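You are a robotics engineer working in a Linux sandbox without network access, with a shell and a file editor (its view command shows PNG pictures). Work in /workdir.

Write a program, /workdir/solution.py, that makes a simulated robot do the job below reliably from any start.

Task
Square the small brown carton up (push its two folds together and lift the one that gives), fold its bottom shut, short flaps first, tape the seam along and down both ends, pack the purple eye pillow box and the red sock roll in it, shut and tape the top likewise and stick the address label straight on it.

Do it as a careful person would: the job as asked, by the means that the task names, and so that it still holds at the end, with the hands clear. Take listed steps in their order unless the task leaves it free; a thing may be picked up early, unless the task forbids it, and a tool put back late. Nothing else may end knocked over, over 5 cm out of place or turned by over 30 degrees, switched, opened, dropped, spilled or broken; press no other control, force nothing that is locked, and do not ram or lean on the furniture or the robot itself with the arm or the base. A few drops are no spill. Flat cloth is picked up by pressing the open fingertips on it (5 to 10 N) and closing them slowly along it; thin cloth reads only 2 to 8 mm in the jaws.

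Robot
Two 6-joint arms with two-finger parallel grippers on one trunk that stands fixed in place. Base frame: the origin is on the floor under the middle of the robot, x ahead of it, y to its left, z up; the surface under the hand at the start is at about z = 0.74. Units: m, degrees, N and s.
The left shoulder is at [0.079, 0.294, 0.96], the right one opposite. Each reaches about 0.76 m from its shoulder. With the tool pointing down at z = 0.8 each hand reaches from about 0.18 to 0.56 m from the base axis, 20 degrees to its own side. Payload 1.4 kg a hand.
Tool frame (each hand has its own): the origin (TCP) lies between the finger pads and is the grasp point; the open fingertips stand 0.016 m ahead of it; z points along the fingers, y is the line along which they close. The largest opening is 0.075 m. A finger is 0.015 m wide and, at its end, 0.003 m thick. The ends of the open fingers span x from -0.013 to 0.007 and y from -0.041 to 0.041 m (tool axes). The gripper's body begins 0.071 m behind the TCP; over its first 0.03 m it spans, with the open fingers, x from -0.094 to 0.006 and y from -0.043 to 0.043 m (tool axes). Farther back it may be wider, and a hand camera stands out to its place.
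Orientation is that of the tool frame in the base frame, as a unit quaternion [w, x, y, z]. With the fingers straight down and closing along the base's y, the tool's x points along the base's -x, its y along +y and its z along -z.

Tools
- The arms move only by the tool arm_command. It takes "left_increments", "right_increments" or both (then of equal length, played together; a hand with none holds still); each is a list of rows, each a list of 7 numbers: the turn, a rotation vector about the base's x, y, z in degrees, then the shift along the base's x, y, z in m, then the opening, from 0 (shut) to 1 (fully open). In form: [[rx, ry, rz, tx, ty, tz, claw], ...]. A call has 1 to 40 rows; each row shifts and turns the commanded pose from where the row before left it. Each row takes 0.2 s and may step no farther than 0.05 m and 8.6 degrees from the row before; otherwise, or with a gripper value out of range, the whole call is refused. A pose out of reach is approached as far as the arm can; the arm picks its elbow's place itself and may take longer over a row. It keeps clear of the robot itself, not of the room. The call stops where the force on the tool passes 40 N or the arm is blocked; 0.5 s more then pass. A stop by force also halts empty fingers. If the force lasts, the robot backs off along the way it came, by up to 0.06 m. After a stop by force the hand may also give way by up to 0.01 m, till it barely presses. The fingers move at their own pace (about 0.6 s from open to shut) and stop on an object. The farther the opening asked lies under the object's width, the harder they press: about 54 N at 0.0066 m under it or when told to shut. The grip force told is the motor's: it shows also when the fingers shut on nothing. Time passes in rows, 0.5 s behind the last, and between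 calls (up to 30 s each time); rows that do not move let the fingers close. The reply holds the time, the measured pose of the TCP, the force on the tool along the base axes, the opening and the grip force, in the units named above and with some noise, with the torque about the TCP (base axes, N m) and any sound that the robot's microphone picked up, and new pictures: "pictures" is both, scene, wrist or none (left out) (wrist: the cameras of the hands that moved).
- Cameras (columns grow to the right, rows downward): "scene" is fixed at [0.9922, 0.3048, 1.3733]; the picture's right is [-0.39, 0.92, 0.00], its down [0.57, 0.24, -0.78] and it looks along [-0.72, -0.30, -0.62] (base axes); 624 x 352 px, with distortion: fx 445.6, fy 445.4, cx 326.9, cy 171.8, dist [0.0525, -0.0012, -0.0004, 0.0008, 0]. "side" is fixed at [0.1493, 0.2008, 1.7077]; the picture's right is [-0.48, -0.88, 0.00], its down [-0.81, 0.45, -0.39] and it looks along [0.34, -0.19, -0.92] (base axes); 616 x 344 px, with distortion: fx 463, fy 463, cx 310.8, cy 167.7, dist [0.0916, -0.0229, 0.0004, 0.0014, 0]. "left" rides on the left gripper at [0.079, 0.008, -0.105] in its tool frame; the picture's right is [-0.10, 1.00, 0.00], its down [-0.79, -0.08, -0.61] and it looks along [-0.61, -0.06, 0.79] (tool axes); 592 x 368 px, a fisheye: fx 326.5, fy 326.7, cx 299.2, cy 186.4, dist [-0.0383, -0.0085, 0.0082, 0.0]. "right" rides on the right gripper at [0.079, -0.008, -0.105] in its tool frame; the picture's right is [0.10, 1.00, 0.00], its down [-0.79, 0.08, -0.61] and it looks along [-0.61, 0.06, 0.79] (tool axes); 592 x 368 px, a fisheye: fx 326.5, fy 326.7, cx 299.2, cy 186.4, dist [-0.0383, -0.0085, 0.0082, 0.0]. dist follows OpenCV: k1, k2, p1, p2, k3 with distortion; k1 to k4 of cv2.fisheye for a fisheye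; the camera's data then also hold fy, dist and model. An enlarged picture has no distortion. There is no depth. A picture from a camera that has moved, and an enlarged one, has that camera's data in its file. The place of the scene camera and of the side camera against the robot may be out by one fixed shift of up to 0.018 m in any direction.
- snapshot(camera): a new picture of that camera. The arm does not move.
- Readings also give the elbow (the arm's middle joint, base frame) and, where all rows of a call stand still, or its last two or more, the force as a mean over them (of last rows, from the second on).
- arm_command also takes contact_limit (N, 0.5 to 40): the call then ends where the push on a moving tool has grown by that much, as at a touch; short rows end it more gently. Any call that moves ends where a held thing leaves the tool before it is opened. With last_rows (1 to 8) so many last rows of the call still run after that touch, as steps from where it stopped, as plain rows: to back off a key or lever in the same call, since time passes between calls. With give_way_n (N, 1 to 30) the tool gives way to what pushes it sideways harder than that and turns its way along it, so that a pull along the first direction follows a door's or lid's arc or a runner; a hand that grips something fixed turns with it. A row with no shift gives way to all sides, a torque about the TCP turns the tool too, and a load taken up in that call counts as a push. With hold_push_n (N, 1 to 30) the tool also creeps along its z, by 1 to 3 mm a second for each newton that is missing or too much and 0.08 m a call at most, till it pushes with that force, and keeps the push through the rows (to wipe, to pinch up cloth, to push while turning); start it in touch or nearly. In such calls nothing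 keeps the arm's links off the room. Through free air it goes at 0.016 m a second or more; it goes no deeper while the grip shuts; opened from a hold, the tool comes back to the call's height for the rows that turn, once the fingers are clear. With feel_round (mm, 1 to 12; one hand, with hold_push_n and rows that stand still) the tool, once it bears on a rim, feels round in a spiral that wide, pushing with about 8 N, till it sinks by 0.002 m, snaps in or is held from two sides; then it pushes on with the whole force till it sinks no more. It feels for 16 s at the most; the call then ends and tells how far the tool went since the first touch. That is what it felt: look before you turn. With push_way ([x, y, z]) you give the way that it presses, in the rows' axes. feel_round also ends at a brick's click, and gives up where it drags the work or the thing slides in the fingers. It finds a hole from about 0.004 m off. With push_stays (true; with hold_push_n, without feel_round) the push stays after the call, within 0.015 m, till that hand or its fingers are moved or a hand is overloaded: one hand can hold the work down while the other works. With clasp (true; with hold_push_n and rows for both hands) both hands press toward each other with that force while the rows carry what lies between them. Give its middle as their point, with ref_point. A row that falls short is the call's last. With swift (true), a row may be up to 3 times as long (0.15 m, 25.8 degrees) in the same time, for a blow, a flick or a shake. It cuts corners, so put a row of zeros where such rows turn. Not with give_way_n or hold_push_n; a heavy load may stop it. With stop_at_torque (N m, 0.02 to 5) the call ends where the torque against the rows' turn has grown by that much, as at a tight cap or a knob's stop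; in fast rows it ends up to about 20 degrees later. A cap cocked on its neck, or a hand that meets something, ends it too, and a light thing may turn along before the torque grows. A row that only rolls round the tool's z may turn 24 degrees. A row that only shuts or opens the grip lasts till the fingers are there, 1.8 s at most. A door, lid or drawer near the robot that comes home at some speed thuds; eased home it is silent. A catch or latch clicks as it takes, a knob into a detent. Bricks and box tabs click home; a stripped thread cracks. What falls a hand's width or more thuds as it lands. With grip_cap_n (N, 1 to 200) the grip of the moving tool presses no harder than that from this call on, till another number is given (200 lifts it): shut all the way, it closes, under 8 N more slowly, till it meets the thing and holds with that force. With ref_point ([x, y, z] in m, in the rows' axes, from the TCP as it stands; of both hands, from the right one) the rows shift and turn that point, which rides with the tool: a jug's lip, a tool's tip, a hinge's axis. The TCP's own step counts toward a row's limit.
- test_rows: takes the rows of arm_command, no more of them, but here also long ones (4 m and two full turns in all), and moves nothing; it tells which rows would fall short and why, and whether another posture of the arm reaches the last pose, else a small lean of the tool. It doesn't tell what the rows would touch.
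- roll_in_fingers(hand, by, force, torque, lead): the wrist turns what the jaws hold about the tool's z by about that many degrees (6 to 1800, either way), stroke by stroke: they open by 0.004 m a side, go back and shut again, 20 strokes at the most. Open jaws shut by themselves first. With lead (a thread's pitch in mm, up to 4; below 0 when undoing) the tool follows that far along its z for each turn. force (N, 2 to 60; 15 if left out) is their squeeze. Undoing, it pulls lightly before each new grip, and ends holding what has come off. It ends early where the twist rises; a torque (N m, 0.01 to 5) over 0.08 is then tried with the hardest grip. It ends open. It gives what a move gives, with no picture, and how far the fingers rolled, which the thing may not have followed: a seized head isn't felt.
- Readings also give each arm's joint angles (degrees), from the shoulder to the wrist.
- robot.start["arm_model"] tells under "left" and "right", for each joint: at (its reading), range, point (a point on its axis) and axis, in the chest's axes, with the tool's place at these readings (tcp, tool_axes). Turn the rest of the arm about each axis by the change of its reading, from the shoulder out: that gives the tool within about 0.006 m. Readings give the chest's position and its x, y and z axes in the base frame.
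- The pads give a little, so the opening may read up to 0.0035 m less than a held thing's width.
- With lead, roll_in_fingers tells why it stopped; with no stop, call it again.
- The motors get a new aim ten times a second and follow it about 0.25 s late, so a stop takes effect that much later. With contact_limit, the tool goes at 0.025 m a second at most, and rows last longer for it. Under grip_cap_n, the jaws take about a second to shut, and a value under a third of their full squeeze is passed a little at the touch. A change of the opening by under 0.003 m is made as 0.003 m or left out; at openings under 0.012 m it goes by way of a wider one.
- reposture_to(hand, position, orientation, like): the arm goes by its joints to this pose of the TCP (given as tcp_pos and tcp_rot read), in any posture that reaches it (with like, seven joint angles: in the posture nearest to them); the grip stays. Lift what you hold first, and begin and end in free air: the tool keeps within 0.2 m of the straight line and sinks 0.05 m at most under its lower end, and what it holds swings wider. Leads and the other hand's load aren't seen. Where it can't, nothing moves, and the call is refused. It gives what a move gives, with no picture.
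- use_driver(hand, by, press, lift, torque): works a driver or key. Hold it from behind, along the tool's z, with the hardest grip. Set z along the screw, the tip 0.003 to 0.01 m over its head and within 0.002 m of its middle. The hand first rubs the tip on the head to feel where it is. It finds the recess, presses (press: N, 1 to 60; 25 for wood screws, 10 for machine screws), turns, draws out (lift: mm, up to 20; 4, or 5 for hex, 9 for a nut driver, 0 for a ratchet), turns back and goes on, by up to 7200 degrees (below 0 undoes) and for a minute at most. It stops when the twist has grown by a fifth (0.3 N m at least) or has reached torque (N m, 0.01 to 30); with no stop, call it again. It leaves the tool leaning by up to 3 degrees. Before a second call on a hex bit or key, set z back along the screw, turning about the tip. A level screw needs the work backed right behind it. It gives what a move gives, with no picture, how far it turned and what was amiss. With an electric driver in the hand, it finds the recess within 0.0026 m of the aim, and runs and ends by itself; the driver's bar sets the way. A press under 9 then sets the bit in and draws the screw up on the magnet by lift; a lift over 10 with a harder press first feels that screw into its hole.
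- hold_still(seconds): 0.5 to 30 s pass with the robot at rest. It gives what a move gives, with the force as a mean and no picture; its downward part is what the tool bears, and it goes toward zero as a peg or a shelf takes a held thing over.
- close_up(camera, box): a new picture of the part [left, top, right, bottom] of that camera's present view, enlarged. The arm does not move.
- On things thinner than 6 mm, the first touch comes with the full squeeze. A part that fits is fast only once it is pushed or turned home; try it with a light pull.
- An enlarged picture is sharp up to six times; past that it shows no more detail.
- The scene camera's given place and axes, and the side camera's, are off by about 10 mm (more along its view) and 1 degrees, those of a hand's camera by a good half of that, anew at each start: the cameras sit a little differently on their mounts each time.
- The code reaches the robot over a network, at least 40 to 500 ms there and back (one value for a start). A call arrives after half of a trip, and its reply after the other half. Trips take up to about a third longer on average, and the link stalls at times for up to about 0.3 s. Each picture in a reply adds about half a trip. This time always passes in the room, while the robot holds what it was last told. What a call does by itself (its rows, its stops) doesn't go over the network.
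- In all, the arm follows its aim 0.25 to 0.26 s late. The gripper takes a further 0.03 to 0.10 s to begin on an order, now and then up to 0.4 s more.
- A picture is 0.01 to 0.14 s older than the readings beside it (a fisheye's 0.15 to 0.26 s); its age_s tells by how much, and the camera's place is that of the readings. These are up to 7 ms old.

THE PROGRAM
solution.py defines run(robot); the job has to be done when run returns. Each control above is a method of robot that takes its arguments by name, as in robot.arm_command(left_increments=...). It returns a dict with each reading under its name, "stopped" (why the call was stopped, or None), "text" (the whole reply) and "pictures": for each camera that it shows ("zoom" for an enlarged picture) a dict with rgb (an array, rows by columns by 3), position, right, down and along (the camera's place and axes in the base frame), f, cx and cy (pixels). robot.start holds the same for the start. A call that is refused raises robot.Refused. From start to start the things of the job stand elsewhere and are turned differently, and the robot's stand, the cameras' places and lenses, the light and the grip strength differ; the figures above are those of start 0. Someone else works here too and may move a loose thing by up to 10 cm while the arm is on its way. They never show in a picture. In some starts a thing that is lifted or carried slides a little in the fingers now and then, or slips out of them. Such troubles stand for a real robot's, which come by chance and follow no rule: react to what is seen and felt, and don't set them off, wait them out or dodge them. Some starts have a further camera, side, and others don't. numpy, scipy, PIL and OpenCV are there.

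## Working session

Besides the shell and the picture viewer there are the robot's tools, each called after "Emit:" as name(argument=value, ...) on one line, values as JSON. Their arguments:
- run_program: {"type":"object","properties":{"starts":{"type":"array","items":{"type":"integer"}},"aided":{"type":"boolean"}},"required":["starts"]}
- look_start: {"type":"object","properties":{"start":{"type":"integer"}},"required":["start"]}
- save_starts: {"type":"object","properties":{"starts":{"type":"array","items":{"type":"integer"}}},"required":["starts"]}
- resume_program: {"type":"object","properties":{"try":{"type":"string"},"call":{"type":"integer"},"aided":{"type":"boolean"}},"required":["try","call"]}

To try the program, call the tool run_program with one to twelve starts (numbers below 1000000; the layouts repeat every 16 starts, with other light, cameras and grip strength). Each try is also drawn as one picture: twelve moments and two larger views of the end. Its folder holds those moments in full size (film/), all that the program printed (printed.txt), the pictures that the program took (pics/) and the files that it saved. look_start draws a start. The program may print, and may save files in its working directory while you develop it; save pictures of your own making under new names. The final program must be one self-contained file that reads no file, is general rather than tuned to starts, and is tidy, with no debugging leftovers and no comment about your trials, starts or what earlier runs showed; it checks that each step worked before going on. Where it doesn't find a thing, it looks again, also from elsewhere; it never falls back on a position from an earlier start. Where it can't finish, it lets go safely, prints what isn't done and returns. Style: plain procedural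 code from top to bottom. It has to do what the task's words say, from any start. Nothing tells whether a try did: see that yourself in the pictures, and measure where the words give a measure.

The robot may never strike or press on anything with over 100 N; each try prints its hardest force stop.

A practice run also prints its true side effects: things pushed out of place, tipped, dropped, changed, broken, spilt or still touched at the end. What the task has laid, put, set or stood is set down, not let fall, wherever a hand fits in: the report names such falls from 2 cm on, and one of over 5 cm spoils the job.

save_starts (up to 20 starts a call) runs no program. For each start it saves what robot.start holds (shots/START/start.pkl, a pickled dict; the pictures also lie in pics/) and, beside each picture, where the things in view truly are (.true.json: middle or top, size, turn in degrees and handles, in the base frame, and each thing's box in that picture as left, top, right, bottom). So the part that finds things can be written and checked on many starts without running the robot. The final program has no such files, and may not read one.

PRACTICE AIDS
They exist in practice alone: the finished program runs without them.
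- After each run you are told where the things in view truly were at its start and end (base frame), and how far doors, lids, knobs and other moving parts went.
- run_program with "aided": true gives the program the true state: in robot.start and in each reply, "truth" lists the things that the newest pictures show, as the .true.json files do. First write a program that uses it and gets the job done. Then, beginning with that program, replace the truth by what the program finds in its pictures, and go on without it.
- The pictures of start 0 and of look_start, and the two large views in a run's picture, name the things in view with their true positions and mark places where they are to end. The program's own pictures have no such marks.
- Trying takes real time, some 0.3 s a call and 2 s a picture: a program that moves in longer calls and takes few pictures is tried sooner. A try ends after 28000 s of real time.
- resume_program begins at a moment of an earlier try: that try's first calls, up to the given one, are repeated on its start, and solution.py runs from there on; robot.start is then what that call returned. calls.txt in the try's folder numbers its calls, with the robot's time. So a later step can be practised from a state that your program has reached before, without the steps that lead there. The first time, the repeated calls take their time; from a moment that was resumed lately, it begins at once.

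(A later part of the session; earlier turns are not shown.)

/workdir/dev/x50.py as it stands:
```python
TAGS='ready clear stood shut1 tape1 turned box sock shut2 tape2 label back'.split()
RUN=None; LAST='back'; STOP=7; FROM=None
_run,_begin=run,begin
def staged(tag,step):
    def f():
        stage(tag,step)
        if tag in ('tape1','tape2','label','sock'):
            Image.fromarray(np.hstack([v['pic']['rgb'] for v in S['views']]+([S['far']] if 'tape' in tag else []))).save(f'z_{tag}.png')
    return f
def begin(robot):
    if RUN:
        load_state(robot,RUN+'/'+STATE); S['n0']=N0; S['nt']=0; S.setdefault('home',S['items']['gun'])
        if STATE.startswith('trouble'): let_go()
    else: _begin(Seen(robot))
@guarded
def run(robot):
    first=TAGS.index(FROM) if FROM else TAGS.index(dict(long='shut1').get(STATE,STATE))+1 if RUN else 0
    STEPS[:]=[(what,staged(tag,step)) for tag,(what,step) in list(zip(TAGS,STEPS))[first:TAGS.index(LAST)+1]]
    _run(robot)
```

```bash
cd /workdir; cat s.sh; ./s.sh 115
```

```text
#!/bin/bash
# s.sh NNN : one-line summaries + troubles of that run
cd /workdir; for d in runs/$1_start*; do echo "## ${d#runs/} L$((${d##*start} % 16)) $(grep '^== [a-z0-9]* t ' $d/log.txt | tail -1 | cut -d' ' -f2-4)"; grep -E "RETRY|Not done|CRASH|  ! " $d/log.txt | grep -v "heard: snap$" | cut -c1-${W:-150} | head -${N:-8}; done
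## 115_start100 L4 back t 1272
## 115_start101 L5 back t 1472
  ! 689 1153.4 right hand out of reach, approached as far as the arm can: row 4 (row 4: the arm would meet the other arm; short by 0.005 m and 2.0 deg
  ! 690 1154.3 right hand out of reach, approached as far as the arm can: row 1 (row 1: the arm would meet the other arm; short by 0.006 m and 1.0 deg
  ! 691 1155.2 right hand out of reach, approached as far as the arm can: row 1 (row 1: the arm would meet the other arm; short by 0.005 m and 1.0 deg
  ! 692 1156.0 right hand out of reach, approached as far as the arm can: row 1 (row 1: the arm would meet the other arm; short by 0.007 m and 1.0 deg
  ! 693 1156.9 right hand out of reach, approached as far as the arm can: row 1 (row 1: the arm would meet the other arm; short by 0.007 m and 1.0 deg
  ! 694 1157.8 right hand out of reach, approached as far as the arm can: row 1 (row 1: the arm would meet the other arm; short by 0.006 m and 1.0 deg
  ! 695 1158.7 right hand out of reach, approached as far as the arm can: row 1 (row 1: the arm would meet the other arm; short by 0.006 m and 1.0 deg
RETRY t 1159 call 695 a move was out of reach ['tape_end', 'tape_seam', 'roll', 'move']
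## 115_start102 L6 shut1 t 387
  ! 182 321.6 stopped in row 1 (left hand): the held thing left the tool; the commanded pose is now the measured one
  ! 301 470.3 heard: rip, rip
  ! 307 480.6 right hand out of reach, approached as far as the arm can: row 8 (row 8: the arm would meet the other arm; short by 0.006 m and 1.0 degr
  ! 308 481.3 right hand out of reach, approached as far as the arm can: row 1 (row 1: the arm would meet the other arm; short by 0.005 m and 1.0 degr
  ! 309 482.1 right hand out of reach, approached as far as the arm can: row 1 (row 1: the arm would meet the other arm; short by 0.006 m and 1.0 degr
  ! 317 491.3 heard: snap, rip
RETRY t 538 call 343 the tape does not lie along the seam and down both ends ['tape_end']
  ! 446 683.4 right hand out of reach, approached as far as the arm can: row 4 (row 4: the arm would meet the other arm; short by 0.006 m and 1.0 degr
## 115_start103 L7 tape2 t 1261
RETRY t 1271 call 704 the left hand finds no place to look from ['stick_label', 'take_label', 'locate', 'watch']
RETRY t 1284 call 711 the left hand finds no place to look from ['stick_label', 'take_label', 'locate', 'watch']
RETRY t 1298 call 718 the left hand finds no place to look from ['stick_label', 'take_label', 'locate', 'watch']
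RETRY t 1311 call 725 the left hand finds no place to look from ['stick_label', 'take_label', 'locate', 'watch']
Not done, as the left hand finds no place to look from: sticking the label on, putting the gun back.
## 115_start108 L12 stood t 321
RETRY t 357 call 217 the hands cannot slide the carton ['shut_end', 'bring', 'slide']
RETRY t 380 call 232 the hands cannot slide the carton ['shut_end', 'bring', 'slide']
RETRY t 397 call 240 the hands cannot slide the carton ['shut_end', 'bring', 'slide']
RETRY t 418 call 254 the hands cannot slide the carton ['shut_end', 'bring', 'slide']
Not done, as the hands cannot slide the carton: folding the bottom shut, taping the bottom, turning the carton over, packing the box, packing the sock
RETRY t 429 call 260 the hands cannot slide the carton ['slide']
## 115_start109 L13 back t 1149
## 115_start110 L14 back t 1220
## 115_start111 L15 back t 1286
## 115_start96 L0 tape2 t 1182
  ! 577 990.1 stopped in row 5 (right hand): the held thing left the tool; the commanded pose is now the measured one
RETRY t 990 call 577 a move was stopped in row 5 (right hand): the held thing left the tool; the commanded pose is now the measured  ['tape_end', 'tap
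RETRY t 1303 call 771 the label does not come off its feeder ['stick_label', 'take_label']
RETRY t 1432 call 849 the label does not come off its feeder ['stick_label', 'take_label']
RETRY t 1562 call 927 the label does not come off its feeder ['stick_label', 'take_label']
RETRY t 1691 call 1005 the label does not come off its feeder ['stick_label', 'take_label']
Not done, as the label does not come off its feeder: sticking the label on, putting the gun back.
## 115_start97 L1 back t 1438
  ! 742 1388.0 stopped in row 8 (right hand): the held thing left the tool; the commanded pose is now the measured one
RETRY t 1388 call 742 a move was stopped in row 8 (right hand): the held thing left the tool; the commanded pose is now the measured  ['put_gun_back',
## 115_start98 L2 back t 1468
  ! 314 500.1 the left forearm leant on something, up to 7 N
  ! 640 1012.2 right hand out of reach, approached as far as the arm can: row 5 (row 5: the arm would meet the other arm; short by 0.006 m and 1.0 deg
  ! 641 1013.0 right hand out of reach, approached as far as the arm can: row 1 (row 1: the arm would meet the other arm; short by 0.005 m and 1.0 deg
  ! 642 1013.9 right hand out of reach, approached as far as the arm can: row 1 (row 1: the arm would meet the other arm; short by 0.006 m and 1.0 deg
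  ! 643 1014.6 right hand out of reach, approached as far as the arm can: row 1 (row 1: the arm would meet the other arm; short by 0.006 m and 1.0 deg
  ! 644 1015.4 right hand out of reach, approached as far as the arm can: row 1 (row 1: the arm would meet the other arm; short by 0.005 m and 1.0 deg
  ! 645 1016.2 right hand out of reach, approached as far as the arm can: row 1 (row 1: the arm would meet the other arm; short by 0.006 m and 1.0 deg
RETRY t 1016 call 645 a move was out of reach ['tape_end', 'tape_seam', 'roll', 'move']
## 115_start99 L3 back t 1412
  ! 345 589.9 heard: rip, rip
  ! 461 807.7 stopped in row 5 (left hand): the held thing left the tool; the commanded pose is now the measured one
RETRY t 808 call 461 a move was stopped in row 5 (left hand): the held thing left the tool; the commanded pose is now the measured o ['<lambda>', 'pac
```

```bash
cd /workdir; wc -l dev/[a-i]_*.py dev/dbg.py dev/x50.py
```

```text
   101 dev/a_base.py
   343 dev/b_move.py
    49 dev/c_cam.py
   198 dev/d_fit.py
   267 dev/e_cal.py
   242 dev/e_find.py
   178 dev/f_bits.py
   349 dev/f_carton.py
   251 dev/g_flaps.py
   108 dev/h_label.py
   100 dev/h_pack.py
   155 dev/h_tape.py
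   148 dev/i_job.py
   226 dev/dbg.py
    19 dev/x50.py
  2734 total
```

```bash
cd /workdir; cat dev/a_base.py dev/b_move.py
```

```text
import itertools
import math
import re
import numpy as np
import cv2
from scipy.optimize import least_squares
from scipy.spatial.transform import Rotation

TABLE = 0.74
SIGN = {"left": 1.0, "right": -1.0}
LOW = np.array([-148.0, -88.0, 2.0, -88.0, 2.0, -118.0])
HIGH = np.array([173.0, 118.0, 175.0, 88.0, 178.0, 118.0])
EX, EY, EZ = np.eye(3)


def vec(*a):
    return np.array(a, float)


def unit(v):
    v = np.asarray(v, float)
    return v / np.linalg.norm(v)


def turn(axis, degrees):
    return cv2.Rodrigues(unit(axis) * math.radians(degrees))[0]


def rot(v):
    return cv2.Rodrigues(np.asarray(v, float))[0]


def unrot(R):
    return Rotation.from_matrix(R).as_rotvec()


def pose(R, p):
    T = np.eye(4)
    T[:3, :3], T[:3, 3] = R, p
    return T


def inv(T):
    return pose(T[:3, :3].T, -T[:3, :3].T @ T[:3, 3])


def apply(T, p):
    return np.asarray(p, float) @ T[:3, :3].T + T[:3, 3]


def aim(z, x):
    """Tool axes with the fingers along z and the camera's side towards x."""
    z = unit(z)
    x = unit(np.asarray(x, float) - z * np.dot(x, z))
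    return np.column_stack([x, np.cross(z, x), z])


def links(hand, q):
    """Frames of the six links and of the tool, for joint angles in degrees."""
    s = SIGN[hand]
    T = pose(turn(EZ, -s * q[0]), (0.06, 0.3 * s, 0.96))
    out = [T]
    for shift, axis, angle in (((0.02, 0, 0), EY, q[1]), ((0, 0, 0.264), EY, q[2] - 90),
                               ((0.245, 0, 0.06), EY, q[3]), ((0.074, 0, 0), EZ, s * (q[4] - 90)),
                               ((0, 0, 0), EX, -s * q[5])):
        T = T @ pose(turn(axis, angle), shift)
        out.append(T)
    out.append(T @ pose(aim(EX, -EZ), (0.1663, 0, -0.044)))
    return out


def joints_for(hand, T):
    """Joint angles for a tool pose, and the margin (degrees) to the nearest limit."""
    s = SIGN[hand]
    w = apply(T, (-0.044, 0, -0.1663)) - (0.06, 0.3 * s, 0.96)
    yaw = math.atan2(w[1], w[0])
    R = turn(EZ, -math.degrees(yaw)) @ T[:3, :3]
    side = math.asin(np.clip(R[1, 2], -1, 1))
    pitch = math.atan2(-R[2, 2], R[0, 2])
    x = (turn(EY, math.degrees(pitch)) @ turn(EZ, math.degrees(side))).T @ R[:, 0]
    roll = math.atan2(x[1], -x[2])
    r = math.hypot(w[0], w[1]) - 0.02 - 0.074 * math.cos(pitch)
    h = w[2] + 0.074 * math.sin(pitch)
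    upper, fore, d = 0.264, math.hypot(0.245, 0.06), math.hypot(r, h)
    far = max(0.0, d - (upper + fore))
    bend = math.acos(np.clip((d * d - upper ** 2 - fore ** 2) / (2 * upper * fore), -1, 1))
    q1 = math.degrees(math.atan2(r, h) - math.atan2(fore * math.sin(bend), upper + fore * math.cos(bend)))
    q2 = math.degrees(bend + math.atan2(0.06, 0.245))
    q = vec(-s * math.degrees(yaw), q1, q2, math.degrees(pitch) - q1 - q2 + 90,
            90 + s * math.degrees(side), -s * math.degrees(roll))
    margin = min(np.min(q - LOW), np.min(HIGH - q), math.degrees(bend) - 15 - 1000 * far)
    return q, margin


def read_pose(reply, hand):
    w, x, y, z = reply[hand + "_tcp_rot"]
    return pose(Rotation.from_quat([x, y, z, w]).as_matrix(), reply[hand + "_tcp_pos"])


def read_joints(reply, hand):
    return np.array(reply[hand + "_joint angles"], float)[[0, 1, 3, 4, 5, 6]]


# ---------------------------------------------------------------- motion
# Poses are true ones in the base frame; S["errors"] turns them into what each arm reads.

S = {}
OTHER = {"left": "right", "right": "left"}
TIP = vec(0, 0, 0.013)
STIFFNESS = vec(80, 80, 80, 10, 10, 10)
STICK = vec(0.2, 0.47, 0.38, 0.45, 0.35, 0.35)
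MOST_LEAD = vec(6, 6, 6, 14, 14, 10)
TRUNK = [(pose(np.eye(3), (0.02, 0, 0.845)), vec(0.14, 0.42, 0.03)), (pose(np.eye(3), (-0.02, 0, 1.1)), vec(0.04, 0.04, 0.4))]


class Trouble(Exception):
    pass


def begin(robot):
    S.clear()
    S.update(robot=robot, reply=robot.start, claw={h: 1.0 for h in SIGN}, load={h: None for h in SIGN}, held={h: None for h in SIGN},
             errors={h: np.zeros(18) for h in SIGN}, things={}, items={}, heard=[], astray=set(), looking=set(), brown={}, goal={}, told={}, lead={}, drag={}, push={},
             weight={h: (TIP, np.zeros(3)) for h in SIGN})
    take_stock(SIGN)


def stand(hand, errors):
    shoulder = pose(np.eye(3), (0.06, 0.3 * SIGN[hand], 0.96))
    return shoulder @ pose(rot(np.radians(errors[6:9])), errors[9:12] / 1000) @ inv(shoulder)


def true_links(hand, q, errors=None):
    errors = S["errors"][hand] if errors is None else errors
    return stand(hand, errors) @ np.array(links(hand, q + errors[:6]))


def joints(hand, T):
    """The joint readings at which the tool truly is at T, and their margin to the limits."""
    errors = S["errors"][hand]
    q = joints_for(hand, inv(stand(hand, errors)) @ T)
    return q[0] - errors[:6], min(q[1] + 8, np.min(q[0] - errors[:6] - LOW), np.min(HIGH - q[0] + errors[:6]))


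def tool(hand):
    return true_links(hand, joints_for(hand, read_pose(S["reply"], hand))[0])[-1]


def at_tip(R, p, point=TIP):
    return pose(R, np.asarray(p, float) - R @ point)


def shifted(T, d):
    return pose(T[:3, :3], T[:3, 3] + np.asarray(d, float))


def backed(T, d):
    return shifted(T, -d * T[:3, 2])


def raised(hand, T, rise):
    """The pose with the fingertips higher by rise, pitched as little as the arm's reach asks."""
    across = np.cross(EZ, T[:3, 3] - (0.06, 0.3 * SIGN[hand], 0))
    ways = [at_tip(turn(across, pitch) @ T[:3, :3], apply(T, TIP) + rise * EZ) for pitch in (0, -3, 3, -6, 6, -10, 10, -15, 15)]
    return max(ways, key=lambda W: min(joints(hand, W)[1], 6))


def between(A, B, t):
    R = rot(unrot(B[:3, :3] @ A[:3, :3].T) * t) @ A[:3, :3]
    return pose(R, A[:3, 3] + t * (B[:3, 3] - A[:3, 3]))


def gap(A, B):
    return np.linalg.norm(B[:3, 3] - A[:3, 3]), math.degrees(np.linalg.norm(unrot(B[:3, :3] @ A[:3, :3].T)))


def levers(hand, q, point):
    """For each joint, the degrees that it gives to a force at a point of the tool and to a torque."""
    frames = np.array(links(hand, q))
    axes = frames[range(6), :3, (2, 1, 1, 1, 2, 0)] * vec(-SIGN[hand], 1, 1, 1, SIGN[hand], -SIGN[hand])[:, None]
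    return np.degrees(np.c_[np.cross(axes, apply(frames[6], point) - frames[:6, :3, 3]), axes] / STIFFNESS[:, None])


def strain(hand, q):
    """How far the joints' aims must run ahead for the hand to bear its load and give its push."""
    return sum((levers(hand, q, point)[:, :3] @ force for point, force in (S["weight"][hand], S["push"][hand]) if force.any()), np.zeros(6))


def mend(hands, gain=1.0):
    """Lets the joints' aims run ahead by what the soft joints trail, leaving a push as strong as it is."""
    for h in hands:
        (point, force), goal, now = S["push"][h], S["goal"][h], tool(h)
        way = force / max(np.linalg.norm(force), 1e-9)
        trail = joints(h, shifted(goal, way * ((apply(now, point) - apply(goal, point)) @ way)))[0] - joints(h, now)[0]
        S["lead"][h] = np.clip(S["lead"][h] + gain * trail, -MOST_LEAD, MOST_LEAD)


def anchor(hand):
    """Takes the place where the hand has come to rest as its goal; its aim stays."""
    S["lead"][hand] = S["lead"][hand] + joints(hand, S["goal"][hand])[0] - joints(hand, tool(hand))[0]
    S["goal"][hand] = tool(hand)


def push(hand, force=(0, 0, 0), point=TIP):
    S["push"][hand] = (point, np.array(force, float))


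def relax(hands):
    for hand in hands:
        S["lead"][hand] = np.zeros(6)
        push(hand)


def move(paths, claw=None, step=0.02, wait=0, **options):
    """Leads the hands through their lists of poses together."""
    paths = {h: (list(p) if isinstance(p, list) else [p]) for h, p in paths.items()}
    for h, c in (claw or {}).items():
        S["claw"][h] = float(np.clip(c, 0, 1))
        paths.setdefault(h, [S["goal"][h]])
    S["looking"] -= set(paths)
    track = {h: [S["goal"][h]] for h in paths}
    for k in range(max(len(p) for p in paths.values())):
        legs = {h: (track[h][-1], p[min(k, len(p) - 1)]) for h, p in paths.items()}
        gaps = [gap(*leg) for leg in legs.values()]
        n = max(1, math.ceil(max(max(d / step, a / min(7.5, 300 * step)) for d, a in gaps) - 1e-6))
        for h, leg in legs.items():
            track[h] += [between(*leg, (i + 1) / n) for i in range(n)]
    told = {}
    for h, poses in track.items():
        if joints(h, poses[-1])[1] < min(-2, joints(h, poses[0])[1] - 1):
            raise Trouble(f"the {h} arm does not reach")
        angles = np.array([q + strain(h, q) for q in (joints(h, T)[0] for T in poses)]) + S["lead"][h]
        fading = np.clip(1 - np.arange(len(poses)) / min(len(poses) - 1, 4), 0, 1)
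        angles += fading[:, None] * (joints_for(h, S["told"][h])[0] - STICK * S["drag"][h] - angles[0])
        told[h] = [S["told"][h]]
        for last, q in zip(angles, angles[1:]):
            S["drag"][h] = np.clip(S["drag"][h] + (q - last) / 0.2, -1, 1)
            told[h].append(links(h, np.clip(q + STICK * S["drag"][h], LOW + 1, HIGH - 1))[-1])
    stopped = play(told, wait, options)
    if stopped:
        take_stock(paths)
        raise Trouble("a move was " + stopped[:100])
    S["goal"].update({h: poses[-1] for h, poses in track.items()})
    S["told"].update({h: poses[-1] for h, poses in told.items()})


def play(told, wait, options):
    """Sends the arms' aims as rows, going on past a row that falls a little short and where only the card slid off a finger.

    Returns why it stopped, or None.
    """
    rows, legs = {h: [] for h in told}, []
    for k, ends in enumerate(zip(*(zip(poses, poses[1:]) for poses in told.values())), 1):
        n = math.ceil(max(max(d / 0.048, a / 8.4, 0.5) for d, a in (gap(A, B) for A, B in ends)))
        legs += [k] * n
        for h, (A, B) in zip(told, ends):
            rows[h] += [(np.r_[np.degrees(unrot(B[:3, :3] @ A[:3, :3].T)), B[:3, 3] - A[:3, 3]] / n).round(7).tolist() + [S["claw"][h]]] * n
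    rows, legs = {h: r + [[0.0] * 6 + [S["claw"][h]]] * wait for h, r in rows.items()}, legs + legs[-1:] * wait
    k, missed = 0, 0.0
    while k < len(legs):
        S["reply"] = S["robot"].arm_command(**{h + "_increments": r[k:k + 40] for h, r in rows.items()}, **options)
        text, stopped = S["reply"]["text"], S["reply"]["stopped"]
        S["heard"] += re.findall(r"rip|snap|thud", text.partition("heard")[2])
        if stopped and ("left the tool" not in stopped or any(S["held"][h] and h + " hand" in stopped for h in told)):
            return stopped
        if stopped:
            row = re.search(r"row (\d+)", stopped)
            leg = legs[min(k + (int(row[1]) if row else 40), len(legs)) - 1]
            return play({h: [read_pose(S["reply"], h)] + poses[leg:] for h, poses in told.items()}, wait, options)
        short = re.search(r"out of reach.*?row (\d+).*?short by ([\d.]+) m", text)
        if short:
            S["astray"] |= set(told)
            missed += float(short[2]) + 0.003
            if missed > 0.05:
                return "out of reach"
        k += int(short[1]) if short else 40
    return None


def realign(hand):
    """In free air, sets the arm's aim anew after rows that fell short."""
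    position, orientation = S["told"][hand][:3, 3], np.roll(Rotation.from_matrix(S["told"][hand][:3, :3]).as_quat(), 1)
    try:
        S["reply"] = S["robot"].reposture_to(hand=hand, position=position.tolist(), orientation=orientation.tolist(),
                                             like=list(S["reply"][hand + "_joint angles"]))
        S["astray"].discard(hand)
    except S["robot"].Refused:
        pass


def take_stock(hands):
    relax(hands)
    S["goal"].update({h: tool(h) for h in hands})
    S["drag"].update({h: np.zeros(6) for h in hands})
    S["told"].update({h: read_pose(S["reply"], h) for h in hands})


def settle(targets, tries=3, tolerance=0.002):
    """In free air, takes out what the soft joints leave between the aim and the tool."""
    for _ in range(tries):
        off = {h: T for h, T in targets.items() if max(gap(tool(h), T)[0] / tolerance, gap(tool(h), T)[1] / 1.5) > 1}
        if not off:
            break
        mend(off)
        move(off)


def hand_balls(width):
    """Balls (x, y, z, radius) that cover a hand, in its tool frame."""
    balls = [(-0.044, 0, -0.12, 0.036), (-0.044, 0, -0.165, 0.042), (0.088, 0, -0.12, 0.018),
             (0.055, 0, -0.124, 0.012), (0.025, 0, -0.127, 0.012), (0, 0, -0.128, 0.012)]
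    for s in (-1, 1):
        y = s * width / 2
        balls += [(-0.001, y + s * 0.002, 0.009, 0.006), (-0.005, y + s * 0.003, -0.006, 0.01),
                  (-0.011, y + s * 0.005, -0.025, 0.015), (-0.008, y + s * 0.01, -0.05, 0.016),
                  (-0.036, y + s * 0.01, -0.05, 0.016)]
        balls += [(x, s * max(width / 2 + 0.012, 0.029), -0.08, 0.022) for x in (-0.008, -0.044, -0.08)]
    return np.array(balls)


def arm_balls(hand, q):
    frames = true_links(hand, q)
    balls = hand_balls(0.075 * S["claw"][hand])
    if S["load"][hand] is not None:
        balls = np.vstack([balls, S["load"][hand]])
    parts = [(frames[6], balls),
             (frames[3], np.array([(0, 0, 0, 0.042), (0.03, 0, 0.04, 0.035), (0.074, 0, 0.045, 0.038)])),
             (frames[2], np.array([(0, 0, 0, 0.05)] + [(x, 0, 0.06, 0.04) for x in (0.02, 0.08, 0.14, 0.2)])),
             (frames[1], np.array([(0, 0, z, 0.045) for z in (0.07, 0.135, 0.2)]))]
    return np.vstack([np.column_stack([apply(T, b[:, :3]), b[:, 3]]) for T, b in parts])


def arm_at(hand, T):
    return arm_balls(hand, joints(hand, T)[0])


def apart(a, b):
    """The least distance between two sets of balls."""
    return (np.linalg.norm(a[:, None, :3] - b[None, :, :3], axis=2) - a[:, None, 3] - b[None, :, 3]).min()


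def room(balls, slabs):
    """The least distance between balls and slabs."""
    T, half = np.array([s[0] for s in slabs]), np.array([s[1] for s in slabs])
    d = np.abs(np.einsum("sbi,sij->sbj", balls[None, :, :3] - T[:, None, :3, 3], T[:, :3, :3])) - half[:, None]
    return (np.linalg.norm(np.maximum(d, 0), axis=2) + np.minimum(d.max(2), 0) - balls[:, 3]).min()


def clearance(hand, q, skip=(), other=None):
    """How far an arm keeps from the table, the things on it, the robot's plate and the other arm."""
    balls = arm_balls(hand, q)
    slabs = list(TRUNK)
    slabs += [s for name, thing in S["things"].items() if name not in skip for s in thing]
    least = room(balls[:-3], slabs)
    if "table" not in skip:
        least = min(least, (balls[:, 2] - balls[:, 3]).min() - TABLE)
    if "arm" not in skip:
        least = min(least, apart(balls, arm_at(OTHER[hand], S["goal"][OTHER[hand]]) if other is None else other) - 0.02)
    return least


def route(hand, T, skip=(), spare=0.025):
    """Poses that lead the hand by its joints to T, clear of everything; None where there is no way."""
    a, b = joints(hand, S["goal"][hand])[0], joints(hand, T)[0]
    a, b = np.clip(a, LOW + 1.5, HIGH - 1.5), np.clip(b, LOW + 1.5, HIGH - 1.5)
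    other = arm_at(OTHER[hand], S["goal"][OTHER[hand]])
    weight = vec(1, 1, 0.9, 0.5, 0.4, 0.25)
    ends = [(q, clearance(hand, q, skip, other) - 0.002) for q in (a, b)]

    def free(q):
        need = min([spare] + [c + 0.0012 * np.linalg.norm((q - e) * weight) for e, c in ends])
        return clearance(hand, q, skip, other) >= need

    def line(p, q):
        n = max(1, math.ceil(np.linalg.norm((q - p) * weight) / 2.5))
        return [p + (q - p) * (k + 1) / n for k in range(n)]

    def open_line(p, q):
        points = line(p, q)
        return all(free(x) for k in (4, 2, 1, 3, 0) for x in points[k::5])

    way = [a, b]
    if not open_line(a, b):
        chance = np.random.default_rng(0)
        trees = [[(a, None)], [(b, None)]]
        for k in range(1500):
            side = k % 2
            centre = (a, b, (a + b) / 2 - (0, 25, 10, 0, 0, 0))[chance.integers(3)]
            q = np.clip(centre + chance.normal(size=6) * chance.uniform(3, 30) / weight ** 0.7, LOW + 5, HIGH - 5)
            q[2] = max(q[2], 35)
            near = [min(t, key=lambda node: np.linalg.norm((node[0] - q) * weight)) for t in trees]
            if not free(q) or not open_line(near[side][0], q):
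                continue
            trees[side].append((q, near[side]))
            if open_line(q, near[1 - side][0]):
                way = [q]
                while near[0]:
                    way, near[0] = [near[0][0]] + way, near[0][1]
                while near[1]:
                    way, near[1] = way + [near[1][0]], near[1][1]
                break
        else:
            return None
        for _ in range(25):
            i, j = sorted(chance.uniform(0, len(way) - 1, 2))
            p, q = (way[int(t)] + (way[int(t) + 1] - way[int(t)]) * (t % 1) for t in (i, j))
            if int(i) != int(j) and open_line(p, q):
                way = way[:int(i) + 1] + [p, q] + way[int(j) + 1:]
    points = [x for p, q in zip(way, way[1:]) for x in line(p, q)]
    poses, last = [], S["goal"][hand]
    for P, following in zip(*(lambda c: (c, c[1:]))([true_links(hand, q)[-1] for q in points])):
        d, angle = gap(last, following)
        if d > 0.04 or angle > 7.4:
            poses.append(P)
            last = P
    return poses + [T]


def travel(hand, T, claw=None, skip=(), step=0.04, exact=False):
    """Takes the hand to T through free air; the other one, if it has only been looking, makes way."""
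    other = OTHER[hand]
    if other in S["looking"] and apart(arm_at(hand, T), arm_at(other, S["goal"][other])) < 0.045:
        S["looking"].clear()
        travel(other, rest_pose(other))
    if claw is not None:
        S["claw"][hand], claw = max(claw, S["claw"][hand]), {hand: claw}
    poses = route(hand, T, skip) or route(hand, T, skip, 0.008)
    if poses is None:
        raise Trouble(f"the {hand} arm finds no clear way")
    relax([hand])
    move({hand: poses}, claw, step)
    if hand in S["astray"]:
        realign(hand)
    settle({hand: T}, *((3, 0.002) if exact else (1, 0.012)))


def reach(hand, T, claw=None, skip=()):
    """Travels to T; where things are near, by way of a pose over it from which the hand comes down slowly."""
    over = shifted(T, 0.05 * EZ)
    if clearance(hand, joints(hand, T)[0], ("carton", "arm")) < 0.05 and joints(hand, over)[1] > 4:
        travel(hand, over, claw, skip)
        move({hand: T}, step=0.012)
    else:
        travel(hand, T, claw, skip)
```

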